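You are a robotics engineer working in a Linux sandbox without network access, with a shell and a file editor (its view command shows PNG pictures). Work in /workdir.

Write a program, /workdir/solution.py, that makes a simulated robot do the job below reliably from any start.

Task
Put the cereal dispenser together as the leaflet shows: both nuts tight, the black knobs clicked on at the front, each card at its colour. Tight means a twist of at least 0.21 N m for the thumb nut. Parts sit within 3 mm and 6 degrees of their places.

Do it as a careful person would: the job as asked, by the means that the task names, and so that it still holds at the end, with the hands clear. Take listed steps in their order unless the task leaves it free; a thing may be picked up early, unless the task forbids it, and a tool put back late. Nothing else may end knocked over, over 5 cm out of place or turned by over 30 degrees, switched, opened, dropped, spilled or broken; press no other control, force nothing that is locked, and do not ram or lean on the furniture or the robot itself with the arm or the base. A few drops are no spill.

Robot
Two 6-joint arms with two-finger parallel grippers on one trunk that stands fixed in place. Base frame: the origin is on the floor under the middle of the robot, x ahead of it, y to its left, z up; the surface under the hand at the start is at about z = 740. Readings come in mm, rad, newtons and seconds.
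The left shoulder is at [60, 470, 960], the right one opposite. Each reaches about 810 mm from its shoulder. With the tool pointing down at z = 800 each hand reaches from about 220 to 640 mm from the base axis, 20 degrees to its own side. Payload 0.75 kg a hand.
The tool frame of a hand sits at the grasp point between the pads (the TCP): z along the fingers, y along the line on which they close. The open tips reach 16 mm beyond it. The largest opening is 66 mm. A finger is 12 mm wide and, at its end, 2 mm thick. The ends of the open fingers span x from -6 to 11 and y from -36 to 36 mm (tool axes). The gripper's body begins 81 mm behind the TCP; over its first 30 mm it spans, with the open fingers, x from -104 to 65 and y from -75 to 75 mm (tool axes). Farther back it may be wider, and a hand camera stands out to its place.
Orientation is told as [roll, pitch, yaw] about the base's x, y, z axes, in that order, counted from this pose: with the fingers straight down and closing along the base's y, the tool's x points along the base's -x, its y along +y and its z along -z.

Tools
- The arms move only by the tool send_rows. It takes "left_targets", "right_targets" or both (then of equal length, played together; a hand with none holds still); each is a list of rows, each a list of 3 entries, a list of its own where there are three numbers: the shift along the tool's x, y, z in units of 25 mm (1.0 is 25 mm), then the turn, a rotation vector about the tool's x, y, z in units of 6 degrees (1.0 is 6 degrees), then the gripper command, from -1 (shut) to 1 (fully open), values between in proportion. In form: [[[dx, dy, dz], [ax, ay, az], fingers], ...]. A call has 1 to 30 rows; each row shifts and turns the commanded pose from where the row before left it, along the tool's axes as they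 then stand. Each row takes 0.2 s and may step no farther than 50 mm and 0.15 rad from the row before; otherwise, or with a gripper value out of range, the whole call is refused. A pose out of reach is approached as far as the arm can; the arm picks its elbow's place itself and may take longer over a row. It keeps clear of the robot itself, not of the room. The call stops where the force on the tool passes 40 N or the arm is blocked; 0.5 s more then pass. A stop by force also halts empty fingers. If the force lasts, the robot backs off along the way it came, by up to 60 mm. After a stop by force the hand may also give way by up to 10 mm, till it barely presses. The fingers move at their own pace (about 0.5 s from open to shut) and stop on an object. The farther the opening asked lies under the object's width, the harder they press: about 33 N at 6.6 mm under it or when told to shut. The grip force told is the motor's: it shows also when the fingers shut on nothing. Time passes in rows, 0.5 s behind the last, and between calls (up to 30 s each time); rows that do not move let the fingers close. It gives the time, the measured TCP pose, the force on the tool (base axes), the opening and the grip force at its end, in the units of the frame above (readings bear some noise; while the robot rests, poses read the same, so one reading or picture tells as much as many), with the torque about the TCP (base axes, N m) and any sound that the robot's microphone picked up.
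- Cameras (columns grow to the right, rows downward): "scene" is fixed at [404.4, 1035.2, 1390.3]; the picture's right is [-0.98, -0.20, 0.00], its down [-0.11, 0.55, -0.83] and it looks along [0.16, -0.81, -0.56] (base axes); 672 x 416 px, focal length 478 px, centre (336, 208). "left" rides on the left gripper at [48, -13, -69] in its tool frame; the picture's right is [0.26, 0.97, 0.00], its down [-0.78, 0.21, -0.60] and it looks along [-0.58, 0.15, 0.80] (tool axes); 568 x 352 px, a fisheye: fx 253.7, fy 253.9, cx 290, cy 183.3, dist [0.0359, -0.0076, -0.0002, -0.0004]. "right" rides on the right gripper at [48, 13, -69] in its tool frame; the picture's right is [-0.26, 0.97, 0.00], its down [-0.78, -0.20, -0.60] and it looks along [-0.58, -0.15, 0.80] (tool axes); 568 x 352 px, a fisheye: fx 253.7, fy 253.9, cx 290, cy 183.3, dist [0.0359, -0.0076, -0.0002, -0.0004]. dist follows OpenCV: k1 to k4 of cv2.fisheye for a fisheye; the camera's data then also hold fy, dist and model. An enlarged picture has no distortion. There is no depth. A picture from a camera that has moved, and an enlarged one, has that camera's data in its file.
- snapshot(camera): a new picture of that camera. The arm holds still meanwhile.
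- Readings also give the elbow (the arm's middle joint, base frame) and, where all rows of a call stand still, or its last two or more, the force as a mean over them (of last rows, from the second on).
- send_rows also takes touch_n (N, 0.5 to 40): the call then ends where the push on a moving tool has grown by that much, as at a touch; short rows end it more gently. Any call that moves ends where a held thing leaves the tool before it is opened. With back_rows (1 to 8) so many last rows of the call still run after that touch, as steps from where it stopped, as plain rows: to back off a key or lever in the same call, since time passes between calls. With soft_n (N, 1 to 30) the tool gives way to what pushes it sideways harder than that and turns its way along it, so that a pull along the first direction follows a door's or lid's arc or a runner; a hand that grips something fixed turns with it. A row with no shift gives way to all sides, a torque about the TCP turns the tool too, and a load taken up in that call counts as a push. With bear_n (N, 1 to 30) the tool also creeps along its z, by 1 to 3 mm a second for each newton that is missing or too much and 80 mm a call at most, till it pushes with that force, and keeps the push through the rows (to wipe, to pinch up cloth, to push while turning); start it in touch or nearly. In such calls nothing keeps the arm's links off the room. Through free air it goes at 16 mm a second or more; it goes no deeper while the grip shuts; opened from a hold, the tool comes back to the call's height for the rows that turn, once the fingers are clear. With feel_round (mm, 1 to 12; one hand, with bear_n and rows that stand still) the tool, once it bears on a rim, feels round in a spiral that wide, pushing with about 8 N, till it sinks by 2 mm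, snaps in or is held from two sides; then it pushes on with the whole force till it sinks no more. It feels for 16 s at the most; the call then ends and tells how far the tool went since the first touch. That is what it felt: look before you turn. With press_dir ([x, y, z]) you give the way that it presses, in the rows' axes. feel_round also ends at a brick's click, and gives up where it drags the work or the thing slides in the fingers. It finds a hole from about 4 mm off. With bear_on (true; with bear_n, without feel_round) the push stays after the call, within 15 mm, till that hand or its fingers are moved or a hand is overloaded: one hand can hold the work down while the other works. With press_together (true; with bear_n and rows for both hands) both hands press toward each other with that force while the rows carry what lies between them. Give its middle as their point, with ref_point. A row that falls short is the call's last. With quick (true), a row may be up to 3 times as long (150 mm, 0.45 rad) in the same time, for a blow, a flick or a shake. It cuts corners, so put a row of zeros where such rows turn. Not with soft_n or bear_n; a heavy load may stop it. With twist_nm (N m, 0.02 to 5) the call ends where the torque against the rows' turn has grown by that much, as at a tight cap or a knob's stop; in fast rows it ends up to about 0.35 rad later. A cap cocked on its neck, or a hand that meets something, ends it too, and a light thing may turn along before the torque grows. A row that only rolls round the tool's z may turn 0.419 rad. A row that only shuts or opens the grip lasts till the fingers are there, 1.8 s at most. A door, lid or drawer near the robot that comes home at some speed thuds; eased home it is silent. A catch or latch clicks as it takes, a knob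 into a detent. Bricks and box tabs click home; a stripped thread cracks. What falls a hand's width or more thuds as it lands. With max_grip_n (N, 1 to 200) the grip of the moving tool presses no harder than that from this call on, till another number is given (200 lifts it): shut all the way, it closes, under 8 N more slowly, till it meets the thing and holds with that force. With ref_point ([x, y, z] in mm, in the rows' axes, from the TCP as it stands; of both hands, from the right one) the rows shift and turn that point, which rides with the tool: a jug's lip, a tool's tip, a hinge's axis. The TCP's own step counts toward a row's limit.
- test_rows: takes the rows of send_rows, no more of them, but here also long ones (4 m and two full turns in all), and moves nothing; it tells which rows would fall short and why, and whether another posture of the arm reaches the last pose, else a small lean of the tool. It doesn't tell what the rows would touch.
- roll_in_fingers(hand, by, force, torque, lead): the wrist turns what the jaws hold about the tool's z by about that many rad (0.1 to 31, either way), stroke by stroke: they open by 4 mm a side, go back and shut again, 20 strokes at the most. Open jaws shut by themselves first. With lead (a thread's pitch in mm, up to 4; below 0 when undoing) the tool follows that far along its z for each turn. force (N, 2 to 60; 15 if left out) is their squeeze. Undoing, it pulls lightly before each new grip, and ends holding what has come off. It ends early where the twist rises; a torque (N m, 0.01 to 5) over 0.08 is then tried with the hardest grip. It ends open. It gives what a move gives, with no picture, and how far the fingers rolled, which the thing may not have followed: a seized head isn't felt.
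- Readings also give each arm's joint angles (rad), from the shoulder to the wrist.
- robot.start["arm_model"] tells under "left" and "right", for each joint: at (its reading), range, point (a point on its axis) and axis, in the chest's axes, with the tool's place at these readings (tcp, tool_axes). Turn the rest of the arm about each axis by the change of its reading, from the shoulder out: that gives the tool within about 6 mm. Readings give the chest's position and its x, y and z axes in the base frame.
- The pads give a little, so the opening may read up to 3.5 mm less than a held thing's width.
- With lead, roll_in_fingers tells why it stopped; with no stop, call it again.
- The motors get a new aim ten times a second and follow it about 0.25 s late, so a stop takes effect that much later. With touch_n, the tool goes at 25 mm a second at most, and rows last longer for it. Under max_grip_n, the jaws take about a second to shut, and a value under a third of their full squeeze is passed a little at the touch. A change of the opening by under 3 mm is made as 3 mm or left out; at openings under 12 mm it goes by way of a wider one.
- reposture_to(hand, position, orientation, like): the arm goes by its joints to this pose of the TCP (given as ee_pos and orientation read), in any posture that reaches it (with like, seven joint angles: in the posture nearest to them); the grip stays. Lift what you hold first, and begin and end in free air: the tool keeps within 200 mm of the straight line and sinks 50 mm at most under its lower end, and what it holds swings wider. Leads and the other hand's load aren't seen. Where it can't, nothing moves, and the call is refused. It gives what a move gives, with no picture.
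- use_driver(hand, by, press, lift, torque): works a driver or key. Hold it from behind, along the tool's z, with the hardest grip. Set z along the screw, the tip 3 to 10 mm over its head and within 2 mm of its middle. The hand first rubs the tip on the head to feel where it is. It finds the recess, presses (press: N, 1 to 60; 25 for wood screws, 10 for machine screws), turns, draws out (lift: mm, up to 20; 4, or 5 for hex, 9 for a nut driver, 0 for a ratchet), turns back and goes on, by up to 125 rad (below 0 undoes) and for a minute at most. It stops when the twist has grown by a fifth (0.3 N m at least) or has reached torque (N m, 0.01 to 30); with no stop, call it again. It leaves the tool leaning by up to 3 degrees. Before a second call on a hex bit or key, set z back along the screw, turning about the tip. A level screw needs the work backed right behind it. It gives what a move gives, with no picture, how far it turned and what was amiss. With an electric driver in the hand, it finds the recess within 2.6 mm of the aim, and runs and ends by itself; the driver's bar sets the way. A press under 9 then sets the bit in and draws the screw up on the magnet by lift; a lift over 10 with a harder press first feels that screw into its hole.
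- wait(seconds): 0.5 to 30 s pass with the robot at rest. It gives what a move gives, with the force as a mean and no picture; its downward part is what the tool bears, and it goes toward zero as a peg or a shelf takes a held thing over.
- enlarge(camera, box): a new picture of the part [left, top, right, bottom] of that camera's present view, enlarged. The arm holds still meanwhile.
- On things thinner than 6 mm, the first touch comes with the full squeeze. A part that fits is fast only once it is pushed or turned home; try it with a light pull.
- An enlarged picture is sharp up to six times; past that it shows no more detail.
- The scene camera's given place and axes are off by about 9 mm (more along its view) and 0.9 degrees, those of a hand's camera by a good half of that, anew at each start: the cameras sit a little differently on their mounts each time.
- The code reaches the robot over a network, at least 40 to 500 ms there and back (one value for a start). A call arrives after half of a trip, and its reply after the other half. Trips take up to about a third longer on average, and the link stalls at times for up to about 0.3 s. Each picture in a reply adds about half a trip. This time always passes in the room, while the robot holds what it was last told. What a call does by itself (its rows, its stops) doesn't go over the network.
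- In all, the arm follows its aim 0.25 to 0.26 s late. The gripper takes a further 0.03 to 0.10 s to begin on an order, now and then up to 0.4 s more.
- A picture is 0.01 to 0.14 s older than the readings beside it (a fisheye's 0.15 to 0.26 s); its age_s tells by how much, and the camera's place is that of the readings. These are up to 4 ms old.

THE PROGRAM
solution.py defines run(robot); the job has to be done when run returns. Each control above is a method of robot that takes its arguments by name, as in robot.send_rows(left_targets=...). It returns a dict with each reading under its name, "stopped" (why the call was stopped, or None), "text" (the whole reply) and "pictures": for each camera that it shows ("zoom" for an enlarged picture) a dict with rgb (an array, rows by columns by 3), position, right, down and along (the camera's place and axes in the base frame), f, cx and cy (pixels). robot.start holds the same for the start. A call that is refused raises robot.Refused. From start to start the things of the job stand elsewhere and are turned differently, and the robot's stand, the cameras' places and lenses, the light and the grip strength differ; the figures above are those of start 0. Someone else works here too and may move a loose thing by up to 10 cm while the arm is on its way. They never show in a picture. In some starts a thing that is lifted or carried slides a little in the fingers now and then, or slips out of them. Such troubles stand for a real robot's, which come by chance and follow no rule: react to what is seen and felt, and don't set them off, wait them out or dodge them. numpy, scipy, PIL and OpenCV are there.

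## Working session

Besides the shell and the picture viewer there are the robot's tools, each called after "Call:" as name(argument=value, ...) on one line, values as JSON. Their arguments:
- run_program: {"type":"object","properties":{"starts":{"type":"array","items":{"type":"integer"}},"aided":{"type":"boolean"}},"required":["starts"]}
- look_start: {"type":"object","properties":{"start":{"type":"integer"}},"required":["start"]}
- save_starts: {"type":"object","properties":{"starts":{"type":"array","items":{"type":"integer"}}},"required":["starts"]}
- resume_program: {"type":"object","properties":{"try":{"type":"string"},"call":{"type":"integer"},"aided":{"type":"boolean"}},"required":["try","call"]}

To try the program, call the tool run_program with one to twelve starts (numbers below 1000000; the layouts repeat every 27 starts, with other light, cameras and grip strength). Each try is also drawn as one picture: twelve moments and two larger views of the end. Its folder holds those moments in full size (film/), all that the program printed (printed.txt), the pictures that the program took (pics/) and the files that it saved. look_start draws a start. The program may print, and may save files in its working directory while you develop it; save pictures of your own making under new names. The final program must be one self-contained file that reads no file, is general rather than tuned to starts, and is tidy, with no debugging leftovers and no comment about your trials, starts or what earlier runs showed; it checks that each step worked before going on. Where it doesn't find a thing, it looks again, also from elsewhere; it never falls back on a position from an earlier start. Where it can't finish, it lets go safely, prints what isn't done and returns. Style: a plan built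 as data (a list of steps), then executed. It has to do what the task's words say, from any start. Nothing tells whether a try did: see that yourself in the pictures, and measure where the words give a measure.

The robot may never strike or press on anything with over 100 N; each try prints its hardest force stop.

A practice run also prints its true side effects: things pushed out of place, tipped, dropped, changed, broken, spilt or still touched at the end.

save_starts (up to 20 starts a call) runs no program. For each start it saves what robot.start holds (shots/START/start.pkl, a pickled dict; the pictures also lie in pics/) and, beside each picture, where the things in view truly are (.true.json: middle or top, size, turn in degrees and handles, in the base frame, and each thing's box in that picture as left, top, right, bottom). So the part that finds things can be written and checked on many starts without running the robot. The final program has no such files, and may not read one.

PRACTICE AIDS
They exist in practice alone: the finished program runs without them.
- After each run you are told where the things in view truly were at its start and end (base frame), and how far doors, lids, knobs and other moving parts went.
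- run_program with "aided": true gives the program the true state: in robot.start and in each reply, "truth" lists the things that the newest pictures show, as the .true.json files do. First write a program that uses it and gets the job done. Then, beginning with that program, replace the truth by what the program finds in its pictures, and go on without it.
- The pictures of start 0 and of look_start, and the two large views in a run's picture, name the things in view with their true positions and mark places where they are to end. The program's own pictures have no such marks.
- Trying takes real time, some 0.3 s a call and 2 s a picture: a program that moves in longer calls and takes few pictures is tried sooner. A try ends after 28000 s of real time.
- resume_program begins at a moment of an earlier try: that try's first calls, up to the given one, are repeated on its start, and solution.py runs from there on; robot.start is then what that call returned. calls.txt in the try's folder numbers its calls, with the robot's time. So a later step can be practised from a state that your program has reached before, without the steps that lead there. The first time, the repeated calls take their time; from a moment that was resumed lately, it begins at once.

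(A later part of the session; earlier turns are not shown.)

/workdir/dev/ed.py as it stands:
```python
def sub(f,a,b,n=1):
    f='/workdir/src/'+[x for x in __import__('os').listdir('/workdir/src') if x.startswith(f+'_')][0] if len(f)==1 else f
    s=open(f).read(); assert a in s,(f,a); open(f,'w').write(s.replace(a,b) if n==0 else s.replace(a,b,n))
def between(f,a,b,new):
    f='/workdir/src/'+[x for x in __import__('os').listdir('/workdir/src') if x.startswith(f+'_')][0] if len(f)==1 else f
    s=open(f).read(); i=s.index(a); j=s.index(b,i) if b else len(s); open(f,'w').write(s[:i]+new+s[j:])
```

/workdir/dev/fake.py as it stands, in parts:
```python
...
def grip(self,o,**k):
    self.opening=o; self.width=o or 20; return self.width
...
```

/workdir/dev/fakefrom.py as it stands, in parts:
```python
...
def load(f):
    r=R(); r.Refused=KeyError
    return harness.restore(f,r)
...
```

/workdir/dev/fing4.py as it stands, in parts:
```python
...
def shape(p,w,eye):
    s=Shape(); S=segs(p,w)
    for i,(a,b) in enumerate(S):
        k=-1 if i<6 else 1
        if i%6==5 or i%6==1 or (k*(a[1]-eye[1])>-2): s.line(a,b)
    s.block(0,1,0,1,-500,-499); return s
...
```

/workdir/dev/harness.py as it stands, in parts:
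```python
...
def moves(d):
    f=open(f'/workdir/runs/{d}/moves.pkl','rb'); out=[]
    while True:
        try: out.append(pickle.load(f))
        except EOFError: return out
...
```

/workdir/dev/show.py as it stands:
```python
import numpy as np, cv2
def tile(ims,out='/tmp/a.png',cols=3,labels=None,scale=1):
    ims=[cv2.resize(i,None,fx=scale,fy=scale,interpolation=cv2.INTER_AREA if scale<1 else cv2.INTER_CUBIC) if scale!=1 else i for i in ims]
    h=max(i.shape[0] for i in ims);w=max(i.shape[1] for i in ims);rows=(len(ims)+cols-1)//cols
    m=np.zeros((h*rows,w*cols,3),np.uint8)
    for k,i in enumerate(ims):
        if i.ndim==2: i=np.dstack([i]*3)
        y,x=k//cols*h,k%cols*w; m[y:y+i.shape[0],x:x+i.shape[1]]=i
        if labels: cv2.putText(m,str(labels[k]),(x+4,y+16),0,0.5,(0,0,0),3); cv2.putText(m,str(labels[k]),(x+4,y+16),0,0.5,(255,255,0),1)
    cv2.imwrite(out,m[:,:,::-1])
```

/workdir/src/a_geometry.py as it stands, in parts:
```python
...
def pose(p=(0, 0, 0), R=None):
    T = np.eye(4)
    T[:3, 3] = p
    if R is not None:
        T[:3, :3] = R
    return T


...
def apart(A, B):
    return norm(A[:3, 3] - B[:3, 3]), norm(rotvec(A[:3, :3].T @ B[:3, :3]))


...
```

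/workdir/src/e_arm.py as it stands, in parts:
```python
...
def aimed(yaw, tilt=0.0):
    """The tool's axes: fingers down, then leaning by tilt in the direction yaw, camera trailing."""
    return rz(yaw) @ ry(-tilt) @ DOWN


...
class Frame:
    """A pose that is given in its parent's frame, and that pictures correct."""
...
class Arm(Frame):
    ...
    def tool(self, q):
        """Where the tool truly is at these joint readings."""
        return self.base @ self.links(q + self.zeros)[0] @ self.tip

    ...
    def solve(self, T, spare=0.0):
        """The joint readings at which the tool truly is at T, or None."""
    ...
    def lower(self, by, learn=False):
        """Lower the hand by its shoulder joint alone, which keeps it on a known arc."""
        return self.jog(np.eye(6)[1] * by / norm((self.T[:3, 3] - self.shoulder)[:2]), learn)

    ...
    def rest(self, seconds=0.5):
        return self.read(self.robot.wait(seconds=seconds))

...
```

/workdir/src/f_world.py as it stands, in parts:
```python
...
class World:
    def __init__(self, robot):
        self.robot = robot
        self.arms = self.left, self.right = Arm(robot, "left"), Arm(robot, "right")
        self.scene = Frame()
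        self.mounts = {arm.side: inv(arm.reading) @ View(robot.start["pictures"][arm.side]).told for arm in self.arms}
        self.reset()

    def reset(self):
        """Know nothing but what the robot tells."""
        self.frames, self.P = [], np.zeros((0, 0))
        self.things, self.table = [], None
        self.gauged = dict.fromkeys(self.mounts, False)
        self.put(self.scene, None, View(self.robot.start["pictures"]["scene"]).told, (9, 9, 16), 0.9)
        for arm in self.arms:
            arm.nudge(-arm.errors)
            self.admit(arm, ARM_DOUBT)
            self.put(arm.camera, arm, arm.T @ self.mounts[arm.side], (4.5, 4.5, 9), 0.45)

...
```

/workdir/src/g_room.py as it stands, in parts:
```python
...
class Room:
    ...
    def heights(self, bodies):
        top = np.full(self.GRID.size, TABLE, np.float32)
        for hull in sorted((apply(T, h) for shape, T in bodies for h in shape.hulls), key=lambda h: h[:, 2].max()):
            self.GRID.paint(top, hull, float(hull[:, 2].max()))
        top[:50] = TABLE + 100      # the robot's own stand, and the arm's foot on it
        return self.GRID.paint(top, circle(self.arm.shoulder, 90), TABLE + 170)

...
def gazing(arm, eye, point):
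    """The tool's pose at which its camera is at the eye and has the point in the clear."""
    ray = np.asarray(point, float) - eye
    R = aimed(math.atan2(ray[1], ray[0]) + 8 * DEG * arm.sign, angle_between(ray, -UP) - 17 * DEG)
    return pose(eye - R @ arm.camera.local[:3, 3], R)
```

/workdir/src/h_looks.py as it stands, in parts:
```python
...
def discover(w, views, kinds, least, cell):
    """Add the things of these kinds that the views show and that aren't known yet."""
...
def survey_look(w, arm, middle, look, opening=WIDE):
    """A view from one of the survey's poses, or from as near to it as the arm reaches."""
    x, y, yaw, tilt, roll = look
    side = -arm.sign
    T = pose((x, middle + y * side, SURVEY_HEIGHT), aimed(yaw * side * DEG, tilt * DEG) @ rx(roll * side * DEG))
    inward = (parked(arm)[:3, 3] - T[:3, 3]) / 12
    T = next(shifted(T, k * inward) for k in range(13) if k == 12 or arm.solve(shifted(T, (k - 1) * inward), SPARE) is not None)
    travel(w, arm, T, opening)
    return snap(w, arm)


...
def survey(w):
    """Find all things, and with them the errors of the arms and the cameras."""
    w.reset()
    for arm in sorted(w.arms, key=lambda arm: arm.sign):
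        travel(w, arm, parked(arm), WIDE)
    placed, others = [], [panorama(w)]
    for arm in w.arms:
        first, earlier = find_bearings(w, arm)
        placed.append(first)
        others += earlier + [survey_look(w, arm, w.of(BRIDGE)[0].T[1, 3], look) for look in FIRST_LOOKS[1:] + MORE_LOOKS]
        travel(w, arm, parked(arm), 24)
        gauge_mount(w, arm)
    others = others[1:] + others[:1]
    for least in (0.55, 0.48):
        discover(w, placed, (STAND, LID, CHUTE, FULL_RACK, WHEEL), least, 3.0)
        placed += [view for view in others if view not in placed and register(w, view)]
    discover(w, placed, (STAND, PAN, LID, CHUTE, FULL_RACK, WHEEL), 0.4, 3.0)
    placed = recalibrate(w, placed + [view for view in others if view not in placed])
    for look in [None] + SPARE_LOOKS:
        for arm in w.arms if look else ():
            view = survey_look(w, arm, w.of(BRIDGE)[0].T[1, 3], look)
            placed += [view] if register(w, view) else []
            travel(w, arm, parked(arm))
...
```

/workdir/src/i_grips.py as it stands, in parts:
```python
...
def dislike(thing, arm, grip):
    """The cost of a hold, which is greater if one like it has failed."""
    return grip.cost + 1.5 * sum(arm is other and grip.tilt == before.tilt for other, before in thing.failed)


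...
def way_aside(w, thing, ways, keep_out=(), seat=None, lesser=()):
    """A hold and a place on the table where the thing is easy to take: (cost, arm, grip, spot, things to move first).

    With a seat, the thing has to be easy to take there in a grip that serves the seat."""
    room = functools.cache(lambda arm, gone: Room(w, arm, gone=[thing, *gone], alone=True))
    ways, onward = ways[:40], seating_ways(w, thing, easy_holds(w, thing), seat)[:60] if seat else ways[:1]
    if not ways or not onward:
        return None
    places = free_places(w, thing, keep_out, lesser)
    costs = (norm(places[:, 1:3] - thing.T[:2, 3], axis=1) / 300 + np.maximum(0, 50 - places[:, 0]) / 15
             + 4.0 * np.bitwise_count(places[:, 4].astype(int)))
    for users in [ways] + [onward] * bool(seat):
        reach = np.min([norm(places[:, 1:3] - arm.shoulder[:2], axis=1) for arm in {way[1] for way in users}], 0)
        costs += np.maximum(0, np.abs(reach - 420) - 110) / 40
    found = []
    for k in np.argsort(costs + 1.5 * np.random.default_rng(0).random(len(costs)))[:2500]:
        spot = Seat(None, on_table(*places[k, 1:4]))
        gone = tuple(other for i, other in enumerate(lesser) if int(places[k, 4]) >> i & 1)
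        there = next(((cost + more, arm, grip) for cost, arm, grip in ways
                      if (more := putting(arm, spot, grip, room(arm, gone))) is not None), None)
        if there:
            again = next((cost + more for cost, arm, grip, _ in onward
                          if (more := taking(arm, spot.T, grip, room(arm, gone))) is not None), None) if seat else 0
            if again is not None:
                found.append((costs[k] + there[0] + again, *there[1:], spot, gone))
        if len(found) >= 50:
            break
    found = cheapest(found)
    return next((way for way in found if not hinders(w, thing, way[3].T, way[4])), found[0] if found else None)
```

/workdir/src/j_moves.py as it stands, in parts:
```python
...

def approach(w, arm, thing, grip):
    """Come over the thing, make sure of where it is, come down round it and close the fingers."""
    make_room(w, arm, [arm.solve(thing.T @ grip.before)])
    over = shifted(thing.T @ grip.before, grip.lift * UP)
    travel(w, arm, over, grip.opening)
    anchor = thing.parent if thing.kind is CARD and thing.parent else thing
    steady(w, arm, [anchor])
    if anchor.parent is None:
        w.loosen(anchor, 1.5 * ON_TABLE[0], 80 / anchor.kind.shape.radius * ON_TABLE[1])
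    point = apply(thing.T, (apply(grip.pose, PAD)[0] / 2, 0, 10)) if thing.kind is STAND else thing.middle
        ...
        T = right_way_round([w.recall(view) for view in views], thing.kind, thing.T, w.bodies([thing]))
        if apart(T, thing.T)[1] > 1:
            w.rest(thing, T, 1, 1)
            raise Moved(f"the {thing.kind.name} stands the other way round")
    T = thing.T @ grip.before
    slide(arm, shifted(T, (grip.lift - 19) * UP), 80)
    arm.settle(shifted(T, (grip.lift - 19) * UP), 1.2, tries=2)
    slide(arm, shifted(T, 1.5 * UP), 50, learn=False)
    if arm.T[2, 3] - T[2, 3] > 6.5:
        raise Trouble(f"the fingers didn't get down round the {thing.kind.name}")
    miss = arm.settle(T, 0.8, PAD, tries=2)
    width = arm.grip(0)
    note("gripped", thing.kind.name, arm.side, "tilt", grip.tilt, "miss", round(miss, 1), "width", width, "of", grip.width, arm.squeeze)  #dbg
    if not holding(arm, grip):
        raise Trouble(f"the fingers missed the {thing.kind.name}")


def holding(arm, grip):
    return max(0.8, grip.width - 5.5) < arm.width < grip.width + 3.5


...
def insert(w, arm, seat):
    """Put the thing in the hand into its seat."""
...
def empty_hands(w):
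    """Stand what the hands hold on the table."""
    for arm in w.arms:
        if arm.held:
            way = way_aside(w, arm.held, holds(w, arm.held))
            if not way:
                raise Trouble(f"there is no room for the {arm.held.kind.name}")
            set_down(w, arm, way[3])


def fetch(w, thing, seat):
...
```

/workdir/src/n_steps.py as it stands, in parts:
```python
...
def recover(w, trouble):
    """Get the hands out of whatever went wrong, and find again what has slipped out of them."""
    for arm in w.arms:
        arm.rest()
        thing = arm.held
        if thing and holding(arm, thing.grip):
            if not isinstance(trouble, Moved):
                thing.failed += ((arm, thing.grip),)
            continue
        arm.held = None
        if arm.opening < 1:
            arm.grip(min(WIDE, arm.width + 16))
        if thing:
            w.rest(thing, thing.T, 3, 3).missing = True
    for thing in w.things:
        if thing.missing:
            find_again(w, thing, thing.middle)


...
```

```bash
cd /workdir && grep -c . runs/03[67]_start*/log.txt; grep -h "slipped\|SOUND.*thud\|left the\|leaves" runs/0[23]*_start*/log.txt | cut -c1-200 | tail -40
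```

```text
runs/036_start31/log.txt:1457
runs/036_start33/log.txt:1190
runs/036_start55/log.txt:1123
runs/036_start56/log.txt:95
runs/036_start57/log.txt:1206
runs/036_start58/log.txt:1180
runs/037_start59/log.txt:1705
runs/037_start61/log.txt:1102
runs/037_start62/log.txt:1192
runs/037_start63/log.txt:1139
runs/037_start64/log.txt:1088
runs/037_start65/log.txt:1078
runs/037_start66/log.txt:1076
runs/037_start67/log.txt:1193
runs/037_start68/log.txt:1197
runs/037_start69/log.txt:1287
runs/037_start70/log.txt:1073
runs/037_start83/log.txt:415
[92 192s 171w] CALL send_rows stopped in row 6 (right hand): the held thing left the tool; the commanded pose is now the measured one | right joints allow a turn about the tool's z of: [1.047, -5.061]
[112 224s 196w] CALL send_rows stopped in row 1 (right hand): the held thing left the tool; the commanded pose is now the measured one | right joints allow a turn about the tool's z of: [0.873, -5.061
[58 121s 116w] CALL send_rows stopped in row 5 (left hand): the held thing left the tool; the commanded pose is now the measured one | left joints allow a turn about the tool's z of: [2.269, -3.665] s
[58 121s 116w] TROUBLE stand within reach the left arm stopped: stopped in row 5 (left hand): the held thing left the tool; the commanded pose is now the measured one
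[113 207s 185w] CALL send_rows stopped in row 4 (right hand): the held thing left the tool; the commanded pose is now the measured one | right joints allow a turn about the tool's z of: [1.222, -4.887
[131 236s 207w] CALL send_rows stopped in row 4 (right hand): the held thing left the tool; the commanded pose is now the measured one | right joints allow a turn about the tool's z of: [1.047, -4.887
[112 209s 212w] CALL send_rows stopped in row 5 (right hand): the held thing left the tool; the commanded pose is now the measured one | right joints allow a turn about the tool's z of: [1.222, -4.887
[134 243s 240w] CALL send_rows stopped in row 4 (right hand): the held thing left the tool; the commanded pose is now the measured one | right joints allow a turn about the tool's z of: [1.047, -4.887
[154 275s 267w] CALL send_rows stopped in row 6 (right hand): the held thing left the tool; the commanded pose is now the measured one | right joints allow a turn about the tool's z of: [0.873, -5.061
[179 321s 308w] CALL send_rows stopped in row 8 (left hand): the held thing left the tool; the commanded pose is now the measured one | left joints allow a turn about the tool's z of: [0.175, -0.349] 
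[92 189s 193w] CALL send_rows stopped in row 5 (right hand): the held thing left the tool; the commanded pose is now the measured one | right joints allow a turn about the tool's z of: [1.571, -4.538]
[114 236s 231w] CALL send_rows stopped in row 5 (right hand): the held thing left the tool; the commanded pose is now the measured one | right joints allow a turn about the tool's z of: [1.396, -4.712
[831 1263s 1608w] CALL send_rows stopped in row 4 (right hand): the held thing left the tool; the commanded pose is now the measured one | right joints allow a turn about the tool's z of: [2.094, -3.8
[831 1263s 1608w] TROUBLE left hopper on its chute the right arm stopped: stopped in row 4 (right hand): the held thing left the tool; the commanded pose is now the measured one
[82 158s 182w] CALL send_rows stopped in row 6 (left hand): the held thing left the tool; the commanded pose is now the measured one | left joints allow a turn about the tool's z of: [2.618, -3.491] s
[82 158s 182w] TROUBLE stand within reach the left arm stopped: stopped in row 6 (left hand): the held thing left the tool; the commanded pose is now the measured one
[958 1499s 1860w] CALL send_rows stopped in row 5 (right hand): the held thing left the tool; the commanded pose is now the measured one | right joints allow a turn about the tool's z of: [3.491, -2.6
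[958 1499s 1860w] TROUBLE right hopper on its chute the right arm stopped: stopped in row 5 (right hand): the held thing left the tool; the commanded pose is now the measured one
[73 162s 159w] CALL send_rows stopped in row 6 (left hand): the held thing left the tool; the commanded pose is now the measured one | left joints allow a turn about the tool's z of: [2.269, -3.665] s
[73 162s 159w] TROUBLE stand within reach the left arm stopped: stopped in row 6 (left hand): the held thing left the tool; the commanded pose is now the measured one
[177 294s 348w] CALL send_rows stopped in row 6 (left hand): the held thing left the tool; the commanded pose is now the measured one | left joints allow a turn about the tool's z of: [2.967, -2.967] 
[177 294s 348w] TROUBLE stand within reach the left arm stopped: stopped in row 6 (left hand): the held thing left the tool; the commanded pose is now the measured one
[1154 1611s 2252w] CALL send_rows stopped in row 7 (right hand): the held thing left the tool; the commanded pose is now the measured one | right joints allow a turn about the tool's z of: [1.222, -4.
[1154 1611s 2252w] SOUND send_rows 'thud'
[1154 1611s 2252w] TROUBLE second lid on its hopper the right arm stopped: stopped in row 7 (right hand): the held thing left the tool; the commanded pose is now the measured one
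[79 165s 174w] CALL send_rows stopped in row 5 (left hand): the held thing left the tool; the commanded pose is now the measured one | left joints allow a turn about the tool's z of: [2.443, -3.491] s
[79 165s 174w] TROUBLE stand within reach the left arm stopped: stopped in row 5 (left hand): the held thing left the tool; the commanded pose is now the measured one
[351 516s 507w] CALL send_rows stopped in row 4 (right hand): the held thing left the tool; the commanded pose is now the measured one | right joints allow a turn about the tool's z of: [2.967, -2.967
[351 516s 507w] TROUBLE first thumb nut on its stud the right arm stopped: stopped in row 4 (right hand): the held thing left the tool; the commanded pose is now the measured one
[60 156s 196w] CALL send_rows stopped in row 5 (right hand): the held thing left the tool; the commanded pose is now the measured one | right joints allow a turn about the tool's z of: [3.665, -2.269]
[60 156s 196w] TROUBLE stand within reach the right arm stopped: stopped in row 5 (right hand): the held thing left the tool; the commanded pose is now the measured one
[269 436s 462w] CALL send_rows stopped in row 10 (left hand): the held thing left the tool; the commanded pose is now the measured one | left joints allow a turn about the tool's z of: [3.84, -2.094] 
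[269 436s 462w] SOUND send_rows 'thud'
[269 436s 462w] TROUBLE bridge on the posts the left arm stopped: stopped in row 10 (left hand): the held thing left the tool; the commanded pose is now the measured one
[400 716s 710w] CALL send_rows stopped in row 6 (left hand): the held thing left the tool; the commanded pose is now the measured one | left joints allow a turn about the tool's z of: [2.793, -3.142] 
[400 716s 710w] TROUBLE second thumb nut on its stud the left arm stopped: stopped in row 6 (left hand): the held thing left the tool; the commanded pose is now the measured one
```

```bash
cd /workdir && W=230 dev/sl 037_start83 385 413; for f in runs/0[23]*_start*/log.txt; do grep -H "TROUBLE.*left the tool\|TROUBLE.*slipped" $f | grep -v "stand within" | cut -c1-130; done; ls runs | wc -l
```

```text
[386 692s] in hand nut [0.1 -0. 0.3 0. 3.7 -5.3] [0.68 0.54]
[386 692s] check fit nut [-1.64 -0.82 1.68 0.17 -0.5 0.68]
[390 697s] placed nut [-0.79 -0.45 1.09 -0.99 -0.8 0.25] 0.59
[390 697s] STEP 8 second thumb nut on its stud
[390 697s] ways nut 75 (0.0, 'left', 0, ([448., 117.])) None
[397 710s] gripped nut left tilt 0 miss 0.8 width 26.3 of 28 23.0
[399 713s] in hand nut [-0.5 0.1 0.5 -0.1 -0.2 1.5] [0.68]
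[400 716s] CALL send_rows stopped in row 6 (left hand): the held thing left the tool; the commanded pose is now the measured one | left joints allow a turn about the tool's z of: [2.793, -3.142] stops so far: 1, the hardest at 40 
[400 716s] TROUBLE second thumb nut on its stud the left arm stopped: stopped in row 6 (left hand): the held thing left the tool; the commanded pose is now the measured one
runs/026_start28/log.txt:[831 1263s 1608w] TROUBLE left hopper on its chute the right arm stopped: stopped in row 4 (right hand): 
runs/026_start38/log.txt:[958 1499s 1860w] TROUBLE right hopper on its chute the right arm stopped: stopped in row 5 (right hand):
runs/034_start37/log.txt:[1154 1611s 2252w] TROUBLE second lid on its hopper the right arm stopped: stopped in row 7 (right hand):
runs/037_start66/log.txt:[351 516s 507w] TROUBLE first thumb nut on its stud the right arm stopped: stopped in row 4 (right hand):
runs/037_start70/log.txt:[269 436s 462w] TROUBLE bridge on the posts the left arm stopped: stopped in row 10 (left hand): the held
runs/037_start83/log.txt:[400 716s 710w] TROUBLE second thumb nut on its stud the left arm stopped: stopped in row 6 (left hand): 
107
```

```bash
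cd /workdir && cat > /tmp/g.py <<'E'
import sys; sys.path.insert(0,'/workdir/dev')
from lib import *
class R: pass
r=R(); r.start=pickle.load(open('/workdir/shots/2/start.pkl','rb')); w=World(r)
arm=w.left
for backs,ups in (((130,200,270,340),(300,)),((130,200,60,270,340,10),(300,240))):
  for turn in (0,.9,-.9):
    print(backs,ups,turn)
    for x in (200,250,320,400,500,600,700):
        row=''
        for y in range(-200,660,60):
            p=np.array([x,y,750.]); out=math.atan2(*(p-arm.shoulder)[1::-1]); c='   .   '
            for up,back in itertools.product(ups,backs):
                T=gazing(arm,p+rz(out+turn)@[-back,0,0]+up*UP,p)
                if arm.solve(T,SPARE) is not None: c=f'{back:3d}/{up}'; break
            row+=c+' '
        print(x,row)
E
python3 /tmp/g.py; sed -n '374,381p' runs/037_start83/log.txt | cut -c1-200; grep -n "" runs/037_start83/calls.txt | sed -n '400,425p' | cut -c1-170
```

```text
(130, 200, 270, 340) (300,) 0
200 200/300 130/300 130/300 130/300 130/300 130/300 130/300 130/300 130/300 130/300 130/300 130/300 130/300 130/300 130/300 
250 200/300 130/300 130/300 130/300 130/300 130/300 130/300 130/300 130/300 130/300 130/300 130/300 130/300 130/300 130/300 
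320 200/300 200/300 130/300 130/300 130/300 130/300 130/300 130/300 130/300 130/300 130/300 130/300 130/300 130/300 130/300 
400 270/300 200/300 130/300 130/300 130/300 130/300 130/300 130/300 130/300 130/300 130/300 130/300 130/300 130/300 130/300 
500 270/300 270/300 200/300 200/300 130/300 130/300 130/300 130/300 130/300 130/300 130/300 130/300 130/300 130/300 130/300 
600 340/300 270/300 270/300 200/300 200/300 200/300 130/300 130/300 130/300 130/300 130/300 130/300 130/300 130/300 130/300 
700    .    340/300 340/300 270/300 270/300 200/300 200/300 200/300 200/300 200/300 130/300 130/300 130/300 130/300 200/300 
(130, 200, 270, 340) (300,) 0.9
200 270/300 200/300 130/300 130/300 130/300 130/300 130/300 130/300 130/300 130/300 130/300 130/300 130/300 130/300 130/300 
250 270/300 200/300 130/300 130/300 130/300 130/300 130/300 130/300 130/300 130/300 130/300 130/300 130/300 130/300 130/300 
320 340/300 270/300 130/300 130/300 130/300 130/300 130/300 130/300 130/300 130/300 130/300 130/300 130/300 130/300 130/300 
400    .    340/300 200/300 130/300 130/300 130/300 130/300 130/300 130/300 130/300 130/300 130/300 130/300 130/300 130/300 
500    .       .    340/300 200/300 130/300 130/300 130/300 130/300 130/300 130/300 130/300 130/300 130/300 130/300 130/300 
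600    .       .       .       .    270/300 200/300 200/300 130/300 130/300 130/300 130/300 130/300 130/300 130/300 130/300 
700    .       .       .       .       .       .    340/300 270/300 270/300 200/300 200/300 200/300 200/300 200/300 200/300 
(130, 200, 270, 340) (300,) -0.9
200    .    200/300 130/300 130/300 130/300 130/300 130/300 130/300 130/300 130/300 130/300 130/300 130/300 130/300 130/300 
250    .    200/300 130/300 130/300 130/300 130/300 130/300 130/300 130/300 130/300 130/300 130/300 130/300 130/300 130/300 
320    .    270/300 200/300 130/300 130/300 130/300 130/300 130/300 130/300 130/300 130/300 130/300 130/300 130/300 130/300 
400    .       .    270/300 130/300 130/300 130/300 130/300 130/300 130/300 130/300 130/300 130/300 130/300 130/300 130/300 
500    .       .       .    270/300 200/300 130/300 130/300 130/300 130/300 130/300 130/300 130/300 130/300 130/300 130/300 
600    .       .       .       .       .    270/300 200/300 130/300 130/300 130/300 130/300 130/300 130/300 130/300 130/300 
700    .       .       .       .       .       .       .       .    340/300 270/300 270/300 200/300 270/300 270/300 270/300 
(130, 200, 60, 270, 340, 10) (300, 240) 0
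200 200/300 130/300 130/300 130/300 130/300 130/300 130/300 130/300 130/300 130/300 130/300 130/300 130/300 130/300 130/300 
250 200/300 130/300 130/300 130/300 130/300 130/300 130/300 130/300 130/300 130/300 130/300 130/300 130/300 130/300 130/300 
320 200/300 200/300 130/300 130/300 130/300 130/300 130/300 130/300 130/300 130/300 130/300 130/300 130/300 130/300 130/300 
400 270/300 200/300 130/300 130/300 130/300 130/300 130/300 130/300 130/300 130/300 130/300 130/300 130/300 130/300 130/300 
500 270/300 270/300 200/300 200/300 130/300 130/300 130/300 130/300 130/300 130/300 130/300 130/300 130/300 130/300 130/300 
600 340/300 270/300 270/300 200/300 200/300 200/300 130/300 130/300 130/300 130/300 130/300 130/300 130/300 130/300 130/300 
700 340/240 340/300 340/300 270/300 270/300 200/300 200/300 200/300 200/300 200/300 130/300 130/300 130/300 130/300 200/300 
(130, 200, 60, 270, 340, 10) (300, 240) 0.9
200 270/300 200/300 130/300 130/300 130/300 130/300 130/300 130/300 130/300 130/300 130/300 130/300 130/300 130/300 130/300 
250 270/300 200/300 130/300 130/300 130/300 130/300 130/300 130/300 130/300 130/300 130/300 130/300 130/300 130/300 130/300 
320 340/300 270/300 130/300 130/300 130/300 130/300 130/300 130/300 130/300 130/300 130/300 130/300 130/300 130/300 130/300 
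400    .    340/300 200/300 130/300 130/300 130/300 130/300 130/300 130/300 130/300 130/300 130/300 130/300 130/300 130/300 
500    .       .    340/300 200/300 130/300 130/300 130/300 130/300 130/300 130/300 130/300 130/300 130/300 130/300 130/300 
600    .       .       .    340/240 270/300 200/300 200/300 130/300 130/300 130/300 130/300 130/300 130/300 130/300 130/300 
700    .       .       .       .       .    340/240 340/300 270/300 270/300 200/300 200/300 200/300 200/300 200/300 200/300 
(130, 200, 60, 270, 340, 10) (300, 240) -0.9
200 270/240 200/300 130/300 130/300 130/300 130/300 130/300 130/300 130/300 130/300 130/300 130/300 130/300 130/300 130/300 
250 340/240 200/300 130/300 130/300 130/300 130/300 130/300 130/300 130/300 130/300 130/300 130/300 130/300 130/300 130/300 
320    .    270/300 200/300 130/300 130/300 130/300 130/300 130/300 130/300 130/300 130/300 130/300 130/300 130/300 130/300 
400    .    340/240 270/300 130/300 130/300 130/300 130/300 130/300 130/300 130/300 130/300 130/300 130/300 130/300 130/300 
500    .       .    340/240 270/300 200/300 130/300 130/300 130/300 130/300 130/300 130/300 130/300 130/300 130/300 130/300 
600    .       .       .       .    270/240 270/300 200/300 130/300 130/300 130/300 130/300 130/300 130/300 130/300 130/300 
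700    .       .       .       .       .       .       .    270/240 340/300 270/300 270/300 200/300 270/300 270/300 270/300 
[399 713s 708w] . see nut all 0.71 0.69 [ 0.2 -0.5 -0.5 -0.2 -0.2 -2.8] leftZ 0.72 0.70/325 [ 0.1 -0.2 -0.2 -0.1 -0.1 -1.5]
[399 713s 708w] in hand nut [-0.5  0.1  0.5 -0.1 -0.2  1.5] [0.68]
[400 716s 710w] CALL send_rows stopped in row 6 (left hand): the held thing left the tool; the commanded pose is now the measured one | left joints allow a turn about the tool's z of: [2.793, -3.142] 
[400 716s 710w] TROUBLE second thumb nut on its stud the left arm stopped: stopped in row 6 (left hand): the held thing left the tool; the commanded pose is now the measured one
[408 725s 718w] . candidates nut 0.14/0.13@[221. 129.]
[410 730s 722w] . candidates nut
[413 737s 727w] . candidates nut
[424 742s 737w] . candidates nut 0.26/0.16@[ 394. -392.]
400:400 715.5 s send_rows
401:401 716.8 s wait
402:402 718.3 s send_rows
403:403 719.7 s wait
404:404 721.7 s send_rows
405:405 722.7 s reposture_to
406:406 725.4 s send_rows
407:407 725.7 s snapshot
408:408 726.2 s enlarge
409:409 730.4 s send_rows
410:410 730.7 s snapshot
411:411 736.9 s send_rows
412:412 737.2 s snapshot
413:413 737.7 s enlarge
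414:414 742.0 s send_rows
415:415 742.3 s snapshot
416:416 742.8 s snapshot
417:417 743.3 s enlarge
418:418 743.8 s enlarge
419:419 744.3 s enlarge
420:420 744.8 s enlarge
421:421 745.2 s enlarge
422:422 745.7 s enlarge
423:423 746.2 s enlarge
424:424 746.7 s enlarge
425:425 748.4 s wait
```

```bash
cd /workdir && ls runs/037_start83/pics | sed -n '1,3p'; ls runs/037_start83/pics | wc -l; ls runs/037_start83/pics | tail -20; ls runs/037_start83/*.pkl | head -30; ls runs/038*; df -h /workdir | tail -1
```

```text
000_left.json
000_left.png
000_right.json
536
586_zoom.json
586_zoom.png
587_zoom.json
587_zoom.png
588_zoom.json
588_zoom.png
589_zoom.json
589_zoom.png
590_zoom.json
590_zoom.png
591_zoom.json
591_zoom.png
592_left.json
592_left.png
593_right.json
593_right.png
594_scene.json
594_scene.png
595_zoom.json
595_zoom.png
runs/037_start83/case_0049.pkl
runs/037_start83/case_0058.pkl
runs/037_start83/case_0072.pkl
runs/037_start83/case_0079.pkl
runs/037_start83/case_0089.pkl
runs/037_start83/case_0098.pkl
runs/037_start83/case_0100.pkl
runs/037_start83/case_0106.pkl
runs/037_start83/case_0111.pkl
runs/037_start83/case_0119.pkl
runs/037_start83/case_0121.pkl
runs/037_start83/case_0127.pkl
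runs/037_start83/case_0130.pkl
runs/037_start83/case_0137.pkl
runs/037_start83/case_0139.pkl
runs/037_start83/case_0144.pkl
runs/037_start83/case_0148.pkl
runs/037_start83/case_0154.pkl
runs/037_start83/case_0156.pkl
runs/037_start83/case_0161.pkl
runs/037_start83/case_0164.pkl
runs/037_start83/case_0180.pkl
runs/037_start83/case_0184.pkl
runs/037_start83/case_0196.pkl
runs/037_start83/case_0201.pkl
runs/037_start83/case_0207.pkl
runs/037_start83/case_0213.pkl
runs/037_start83/case_0217.pkl
runs/037_start83/case_0221.pkl
runs/037_start83/case_0232.pkl
calls.txt
film
film.png
log.txt
moves.pkl
pics
printed.txt
solution.py
/dev/vda        252G   15G   67G  19% /
```

```bash
cd /workdir && python3 - <<'E'
import sys; sys.path.insert(0,'dev')
from lib import *
ims=[cv2.imread(f)[...,::-1] for f in sorted(glob.glob('runs/037_start83/pics/4*.png')) if any(f.split('/')[-1].startswith(k) for k in ('407','408','410','412','413','415'))]
tile([cv2.resize(i,(568,352)) for i in ims],'/tmp/a.png',3)
E
```

```text
(no output)
```

View /tmp/a.png

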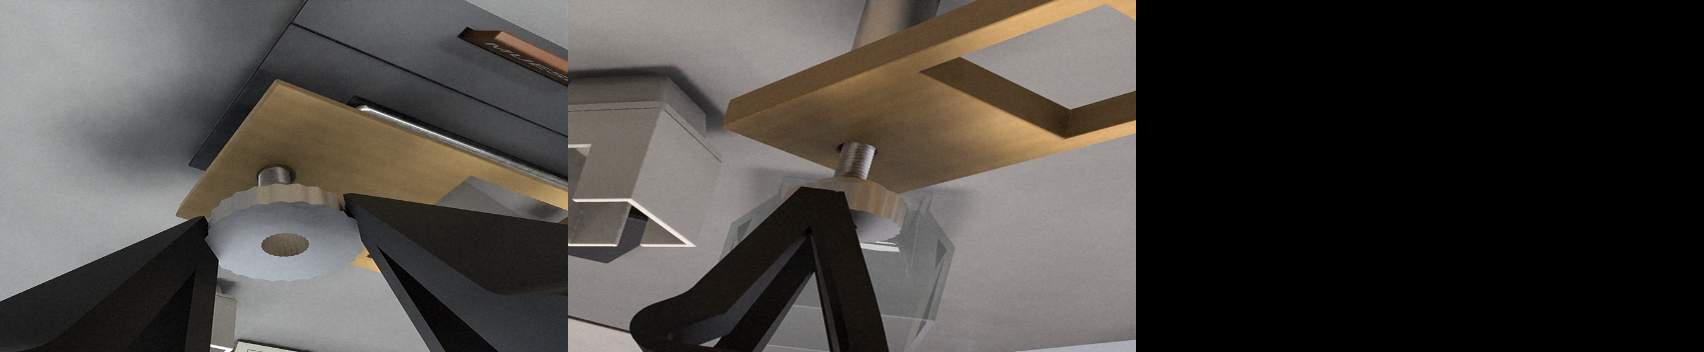

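```bash
cd /workdir && python3 - <<'E'
import sys; sys.path.insert(0,'dev')
from lib import *
fs=[f for f in sorted(glob.glob('runs/037_start83/pics/*left.png')) if 430<int(f.split('/')[-1][:3])<475]; print(fs)
for f in fs: print(json.load(open(f[:-3]+'json'))['position'])
ims=[cv2.imread(f)[...,::-1] for f in fs[:6]]
tile([cv2.resize(i,(568,352)) for i in ims],'/tmp/a.png',3)
E
```

```text
['runs/037_start83/pics/436_left.png', 'runs/037_start83/pics/451_left.png', 'runs/037_start83/pics/454_left.png', 'runs/037_start83/pics/456_left.png', 'runs/037_start83/pics/459_left.png', 'runs/037_start83/pics/471_left.png', 'runs/037_start83/pics/474_left.png']
[232.3, 79.0, 870.2]
[191.8, 167.1, 1055.1]
[128.0, 71.3, 1055.3]
[309.2, 172.9, 1053.6]
[191.9, 167.5, 1051.7]
[191.9, 167.5, 1051.7]
[127.9, 71.6, 1055.5]
```

View /tmp/a.png

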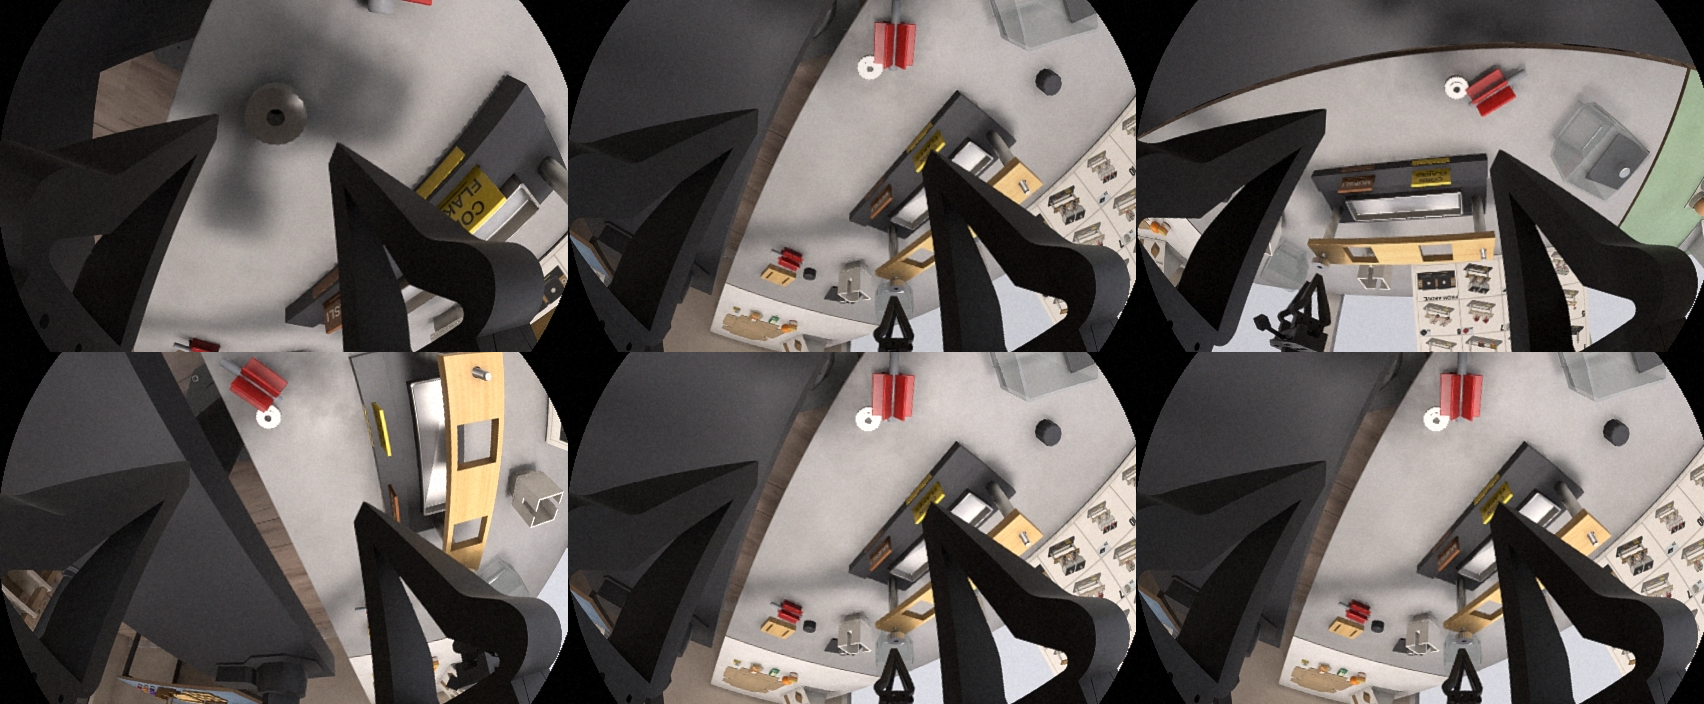

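```bash
cd /workdir && python3 - <<'E'
import sys; sys.path.insert(0,'dev')
from ed import *
# 1 robot body
sub('g',"top[:50] = TABLE + 100 ","top[:61] = TABLE + 95  ")
sub('i',"""             + 4.0 * np.bitwise_count""","""             + np.maximum(0, 230 + thing.kind.shape.radius - places[:, 1]) / 25 + 4.0 * np.bitwise_count""")
sub('i',"""    return grip.cost + 1.5 * sum(arm is other and grip.tilt == before.tilt for other, before in thing.failed)""",
"""    return grip.cost + sum(1.0 * (grip.tilt == before.tilt) + 0.7 * (apart(grip.pose, before.pose)[1] < 0.6)
                           for other, before in thing.failed if other is arm)""")
sub('j',"""    approach(w, arm, thing, grip)
    depth =""","""    w.trying = thing, arm, grip
    approach(w, arm, thing, grip)
    w.trying = None
    depth =""")
sub('f',"self.things, self.table = [], None","self.things, self.table, self.trying = [], None, None")
sub('n',"""    for arm in w.arms:
        arm.rest()
        thing = arm.held
        if thing and holding(arm, thing.grip):
            if not isinstance(trouble, Moved):
                thing.failed += ((arm, thing.grip),)
            continue
""","""    failed, w.trying = [w.trying] if w.trying else [], None
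    for arm in w.arms:
        arm.rest()
        thing = arm.held
        if thing and holding(arm, thing.grip):
            failed.append((thing, arm, thing.grip))
            continue
""")
sub('n',"""    for thing in w.things:
        if thing.missing:""","""    for thing, *hold in () if isinstance(trouble, Moved) else failed:
        thing.failed += (tuple(hold),)
    for thing in w.things:
        if thing.missing:""")
# 3 friction
sub('j',"""    if arm.T[2, 3] - T[2, 3] > 6.5:
""","""    if arm.T[2, 3] - T[2, 3] > 5:
        arm.lower(min(7, arm.T[2, 3] - T[2, 3]))
    if arm.T[2, 3] - T[2, 3] > 6:
""")
# 2 survey
sub('h',"""    for least in (0.55, 0.48):
""","""    discover(w, placed, (STAND,), 0.44, 3.0)
    for least in (0.55, 0.48):
""")
sub('h',"""    T = pose((x, middle + y * side, SURVEY_HEIGHT), aimed(""","""    T = pose((x, middle + y * side, SURVEY_HEIGHT) + w.shift, aimed(""")
sub('h',"""    w.reset()
    for arm in sorted""","""    w.reset()
    w.shift = np.array(next(w.shifts))
    for arm in sorted""")
sub('f',"""        self.scene = Frame()
""","""        self.scene = Frame()
        self.shifts = itertools.cycle([(0, 0, 0), (35, 20, 0), (-25, -30, 15), (15, -40, -15), (-20, 40, 25)])    # of each survey's looks
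""")
E
grep -n "candidates stand" runs/03[67]_*/log.txt | cut -c1-150 | awk -F: '!s[$1]++'
```

```text
runs/036_start31/log.txt:8:[45 85s 65w] . candidates stand 0.39/0.54@[588. -78.] 0.22/0.26@[525. -81.] 0.24/0.24@[653. -75.]
runs/036_start33/log.txt:8:[46 85s 64w] . candidates stand 0.37/0.58@[ 610. -124.] 0.20/0.28@[ 659. -150.] 0.21/0.22@[548. -92.]
runs/036_start55/log.txt:8:[43 85s 65w] . candidates stand 0.35/0.55@[540. -64.] 0.22/0.11@[458. 468.] 0.20/0.11@[521. 467.]
runs/036_start56/log.txt:8:[41 102s 72w] . candidates stand 0.42/0.55@[ 489. -115.] 0.21/0.32@[ 489. -175.]
runs/036_start57/log.txt:8:[42 89s 65w] . candidates stand 0.43/0.58@[ 621. -135.] 0.22/0.15@[ 395. -587.] 0.23/0.13@[395. 475.]
runs/036_start58/log.txt:10:[49 94s 70w] . candidates stand 0.35/0.47@[584. -71.] 0.20/0.23@[647. -68.] 0.21/0.21@[535. -19.]
runs/037_start59/log.txt:8:[45 84s 69w] . candidates stand 0.34/0.50@[589. -26.] 0.21/0.26@[650.  -0.] 0.20/0.10@[437. 515.]
runs/037_start61/log.txt:8:[44 95s 73w] . candidates stand 0.36/0.51@[501. 133.] 0.21/0.29@[505.  76.] 0.19/0.18@[615. 166.]
runs/037_start62/log.txt:8:[43 90s 71w] . candidates stand 0.35/0.56@[570. -42.] 0.21/0.25@[ 398. -587.]
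runs/037_start63/log.txt:8:[43 94s 73w] . candidates stand 0.41/0.53@[635. -96.] 0.23/0.31@[ 336. -449.] 0.23/0.29@[403. 505.]
runs/037_start64/log.txt:8:[46 90s 71w] . candidates stand 0.34/0.60@[ 612. -151.]
runs/037_start65/log.txt:8:[43 95s 73w] . candidates stand 0.30/0.32@[ 653. -170.] 0.23/0.24@[ 334. -169.] 0.22/0.23@[ 331. -293.]
runs/037_start66/log.txt:8:[41 82s 65w] . candidates stand 0.41/0.59@[489. -32.] 0.21/0.24@[372. 492.] 0.20/0.18@[469. -85.]
runs/037_start67/log.txt:8:[44 90s 70w] . candidates stand 0.39/0.53@[652. -88.] 0.24/0.23@[588. -81.] 0.25/0.10@[397. 476.]
runs/037_start68/log.txt:8:[45 108s 79w] . candidates stand 0.36/0.56@[608. -50.] 0.23/0.23@[374. -41.] 0.21/0.19@[445. 468.]
runs/037_start69/log.txt:8:[44 86s 68w] . candidates stand 0.34/0.64@[ 642. -143.] 0.24/0.14@[392. 364.] 0.21/0.14@[548. 368.]
runs/037_start70/log.txt:8:[41 85s 67w] . candidates stand 0.41/0.58@[501.  61.] 0.20/0.32@[504. 120.] 0.21/0.12@[ 416. -473.]
runs/037_start83/log.txt:8:[45 97s 75w] . candidates stand 0.41/0.60@[ 487. -114.] 0.22/0.21@[467. -59.] 0.21/0.20@[ 468. -175.]
```

```bash
cd /workdir && cat > /tmp/g.py <<'E'
import sys; sys.path.insert(0,'/workdir/dev')
from harness import *
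class R: pass
r=R(); r.start=pickle.load(open('/workdir/shots/2/start.pkl','rb')); w=World(r)
for d in '026_start28 026_start38 034_start37 037_start66 037_start70 037_start83'.split():
    try: M=moves(d)
    except Exception as e: print(d,e); continue
    for i,m in enumerate(M):
        if m['stopped'] and 'left the tool' in str(m['stopped']) and m['held']:
            a=getattr(w,m['side'])
            for x in M[i-3:i+1]: print(d,x['n'],x['held'],x['by'][-3:],x['rows'],(a.tool(x['q0'])[:3,3]-[0,0,740]).round(),(a.tool(x['q'])[:3,3]-[0,0,740]).round())
            print(m['stopped'][:30]); print()
E
python3 /tmp/g.py; grep -h -A6 "left the tool" runs/026_start28/log.txt runs/026_start38/log.txt runs/034_start37/log.txt runs/037_start66/log.txt runs/037_start70/log.txt | grep "found again" | cut -c1-100
```

```text
034_start37 174 None ['slide', 'move', 'follow'] 5 [320. 195.  54.] [320. 195.  35.]
034_start37 175 None ['approach', 'settle', 'follow'] 3 [320. 195.  35.] [320. 196.  34.]
034_start37 176 None ['take', 'approach', 'grip'] 1 [320. 196.  34.] [319. 196.  34.]
034_start37 177 lid ['slide', 'move', 'follow'] 6 [319. 196.  34.] [320. 195.  59.]
stopped in row 6 (left hand): 

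034_start37 1150 None ['take', 'approach', 'grip'] 1 [ 466. -539.   37.] [ 465. -539.   37.]
034_start37 1151 lid ['slide', 'move', 'follow'] 6 [ 465. -539.   37.] [ 463. -540.   61.]
034_start37 1153 None ['travel', 'move', 'follow'] 22 [441. -71. 329.] [ 298. -474.  315.]
034_start37 1154 lid ['travel', 'move', 'follow'] 32 [ 463. -540.   61.] [ 481. -508.  209.]
stopped in row 7 (right hand):

037_start66 347 None ['take', 'approach', 'grip'] 1 [ 266. -332.   23.] [ 266. -332.   23.]
037_start66 348 nut ['slide', 'move', 'follow'] 6 [ 266. -332.   23.] [ 266. -332.   46.]
037_start66 350 None ['travel', 'move', 'follow'] 26 [455.   1. 159.] [ 296. -476.  307.]
037_start66 351 nut ['travel', 'move', 'follow'] 16 [ 266. -332.   46.] [ 266. -332.  116.]
stopped in row 4 (right hand):

037_start70 264 None ['take', 'approach', 'grip'] 1 [373. 517.  20.] [371. 517.  20.]
037_start70 265 bridge ['slide', 'move', 'follow'] 6 [371. 517.  20.] [370. 516.  45.]
037_start70 268 None ['travel', 'move', 'follow'] 26 [358.  33.  97.] [305. 464. 308.]
037_start70 269 bridge ['travel', 'move', 'follow'] 25 [370. 516.  45.] [484. 374. 221.]
stopped in row 10 (left hand):

037_start83 396 None ['slide', 'move', 'follow'] 5 [259.  38.  43.] [259.  39.  26.]
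037_start83 397 None ['take', 'approach', 'grip'] 1 [259.  39.  26.] [260.  39.  26.]
037_start83 398 nut ['slide', 'move', 'follow'] 6 [260.  39.  26.] [261.  40.  54.]
037_start83 400 nut ['travel', 'move', 'follow'] 32 [261.  40.  54.] [258.  51. 205.]
stopped in row 6 (left hand): 

[842 1277s 1630w] found again hopper [694. -61.] 0.37
[968 1512s 1881w] found again hopper [ 634. -434.] 0.34
[185 304s 358w] found again lid [322. 187.] 0.77
[1161 1622s 2259w] found again lid [ 462. -545.] 0.84
[362 528s 517w] found again nut [ 261. -341.] 0.57
[277 447s 469w] found again bridge [443. 497.] 0.4
```

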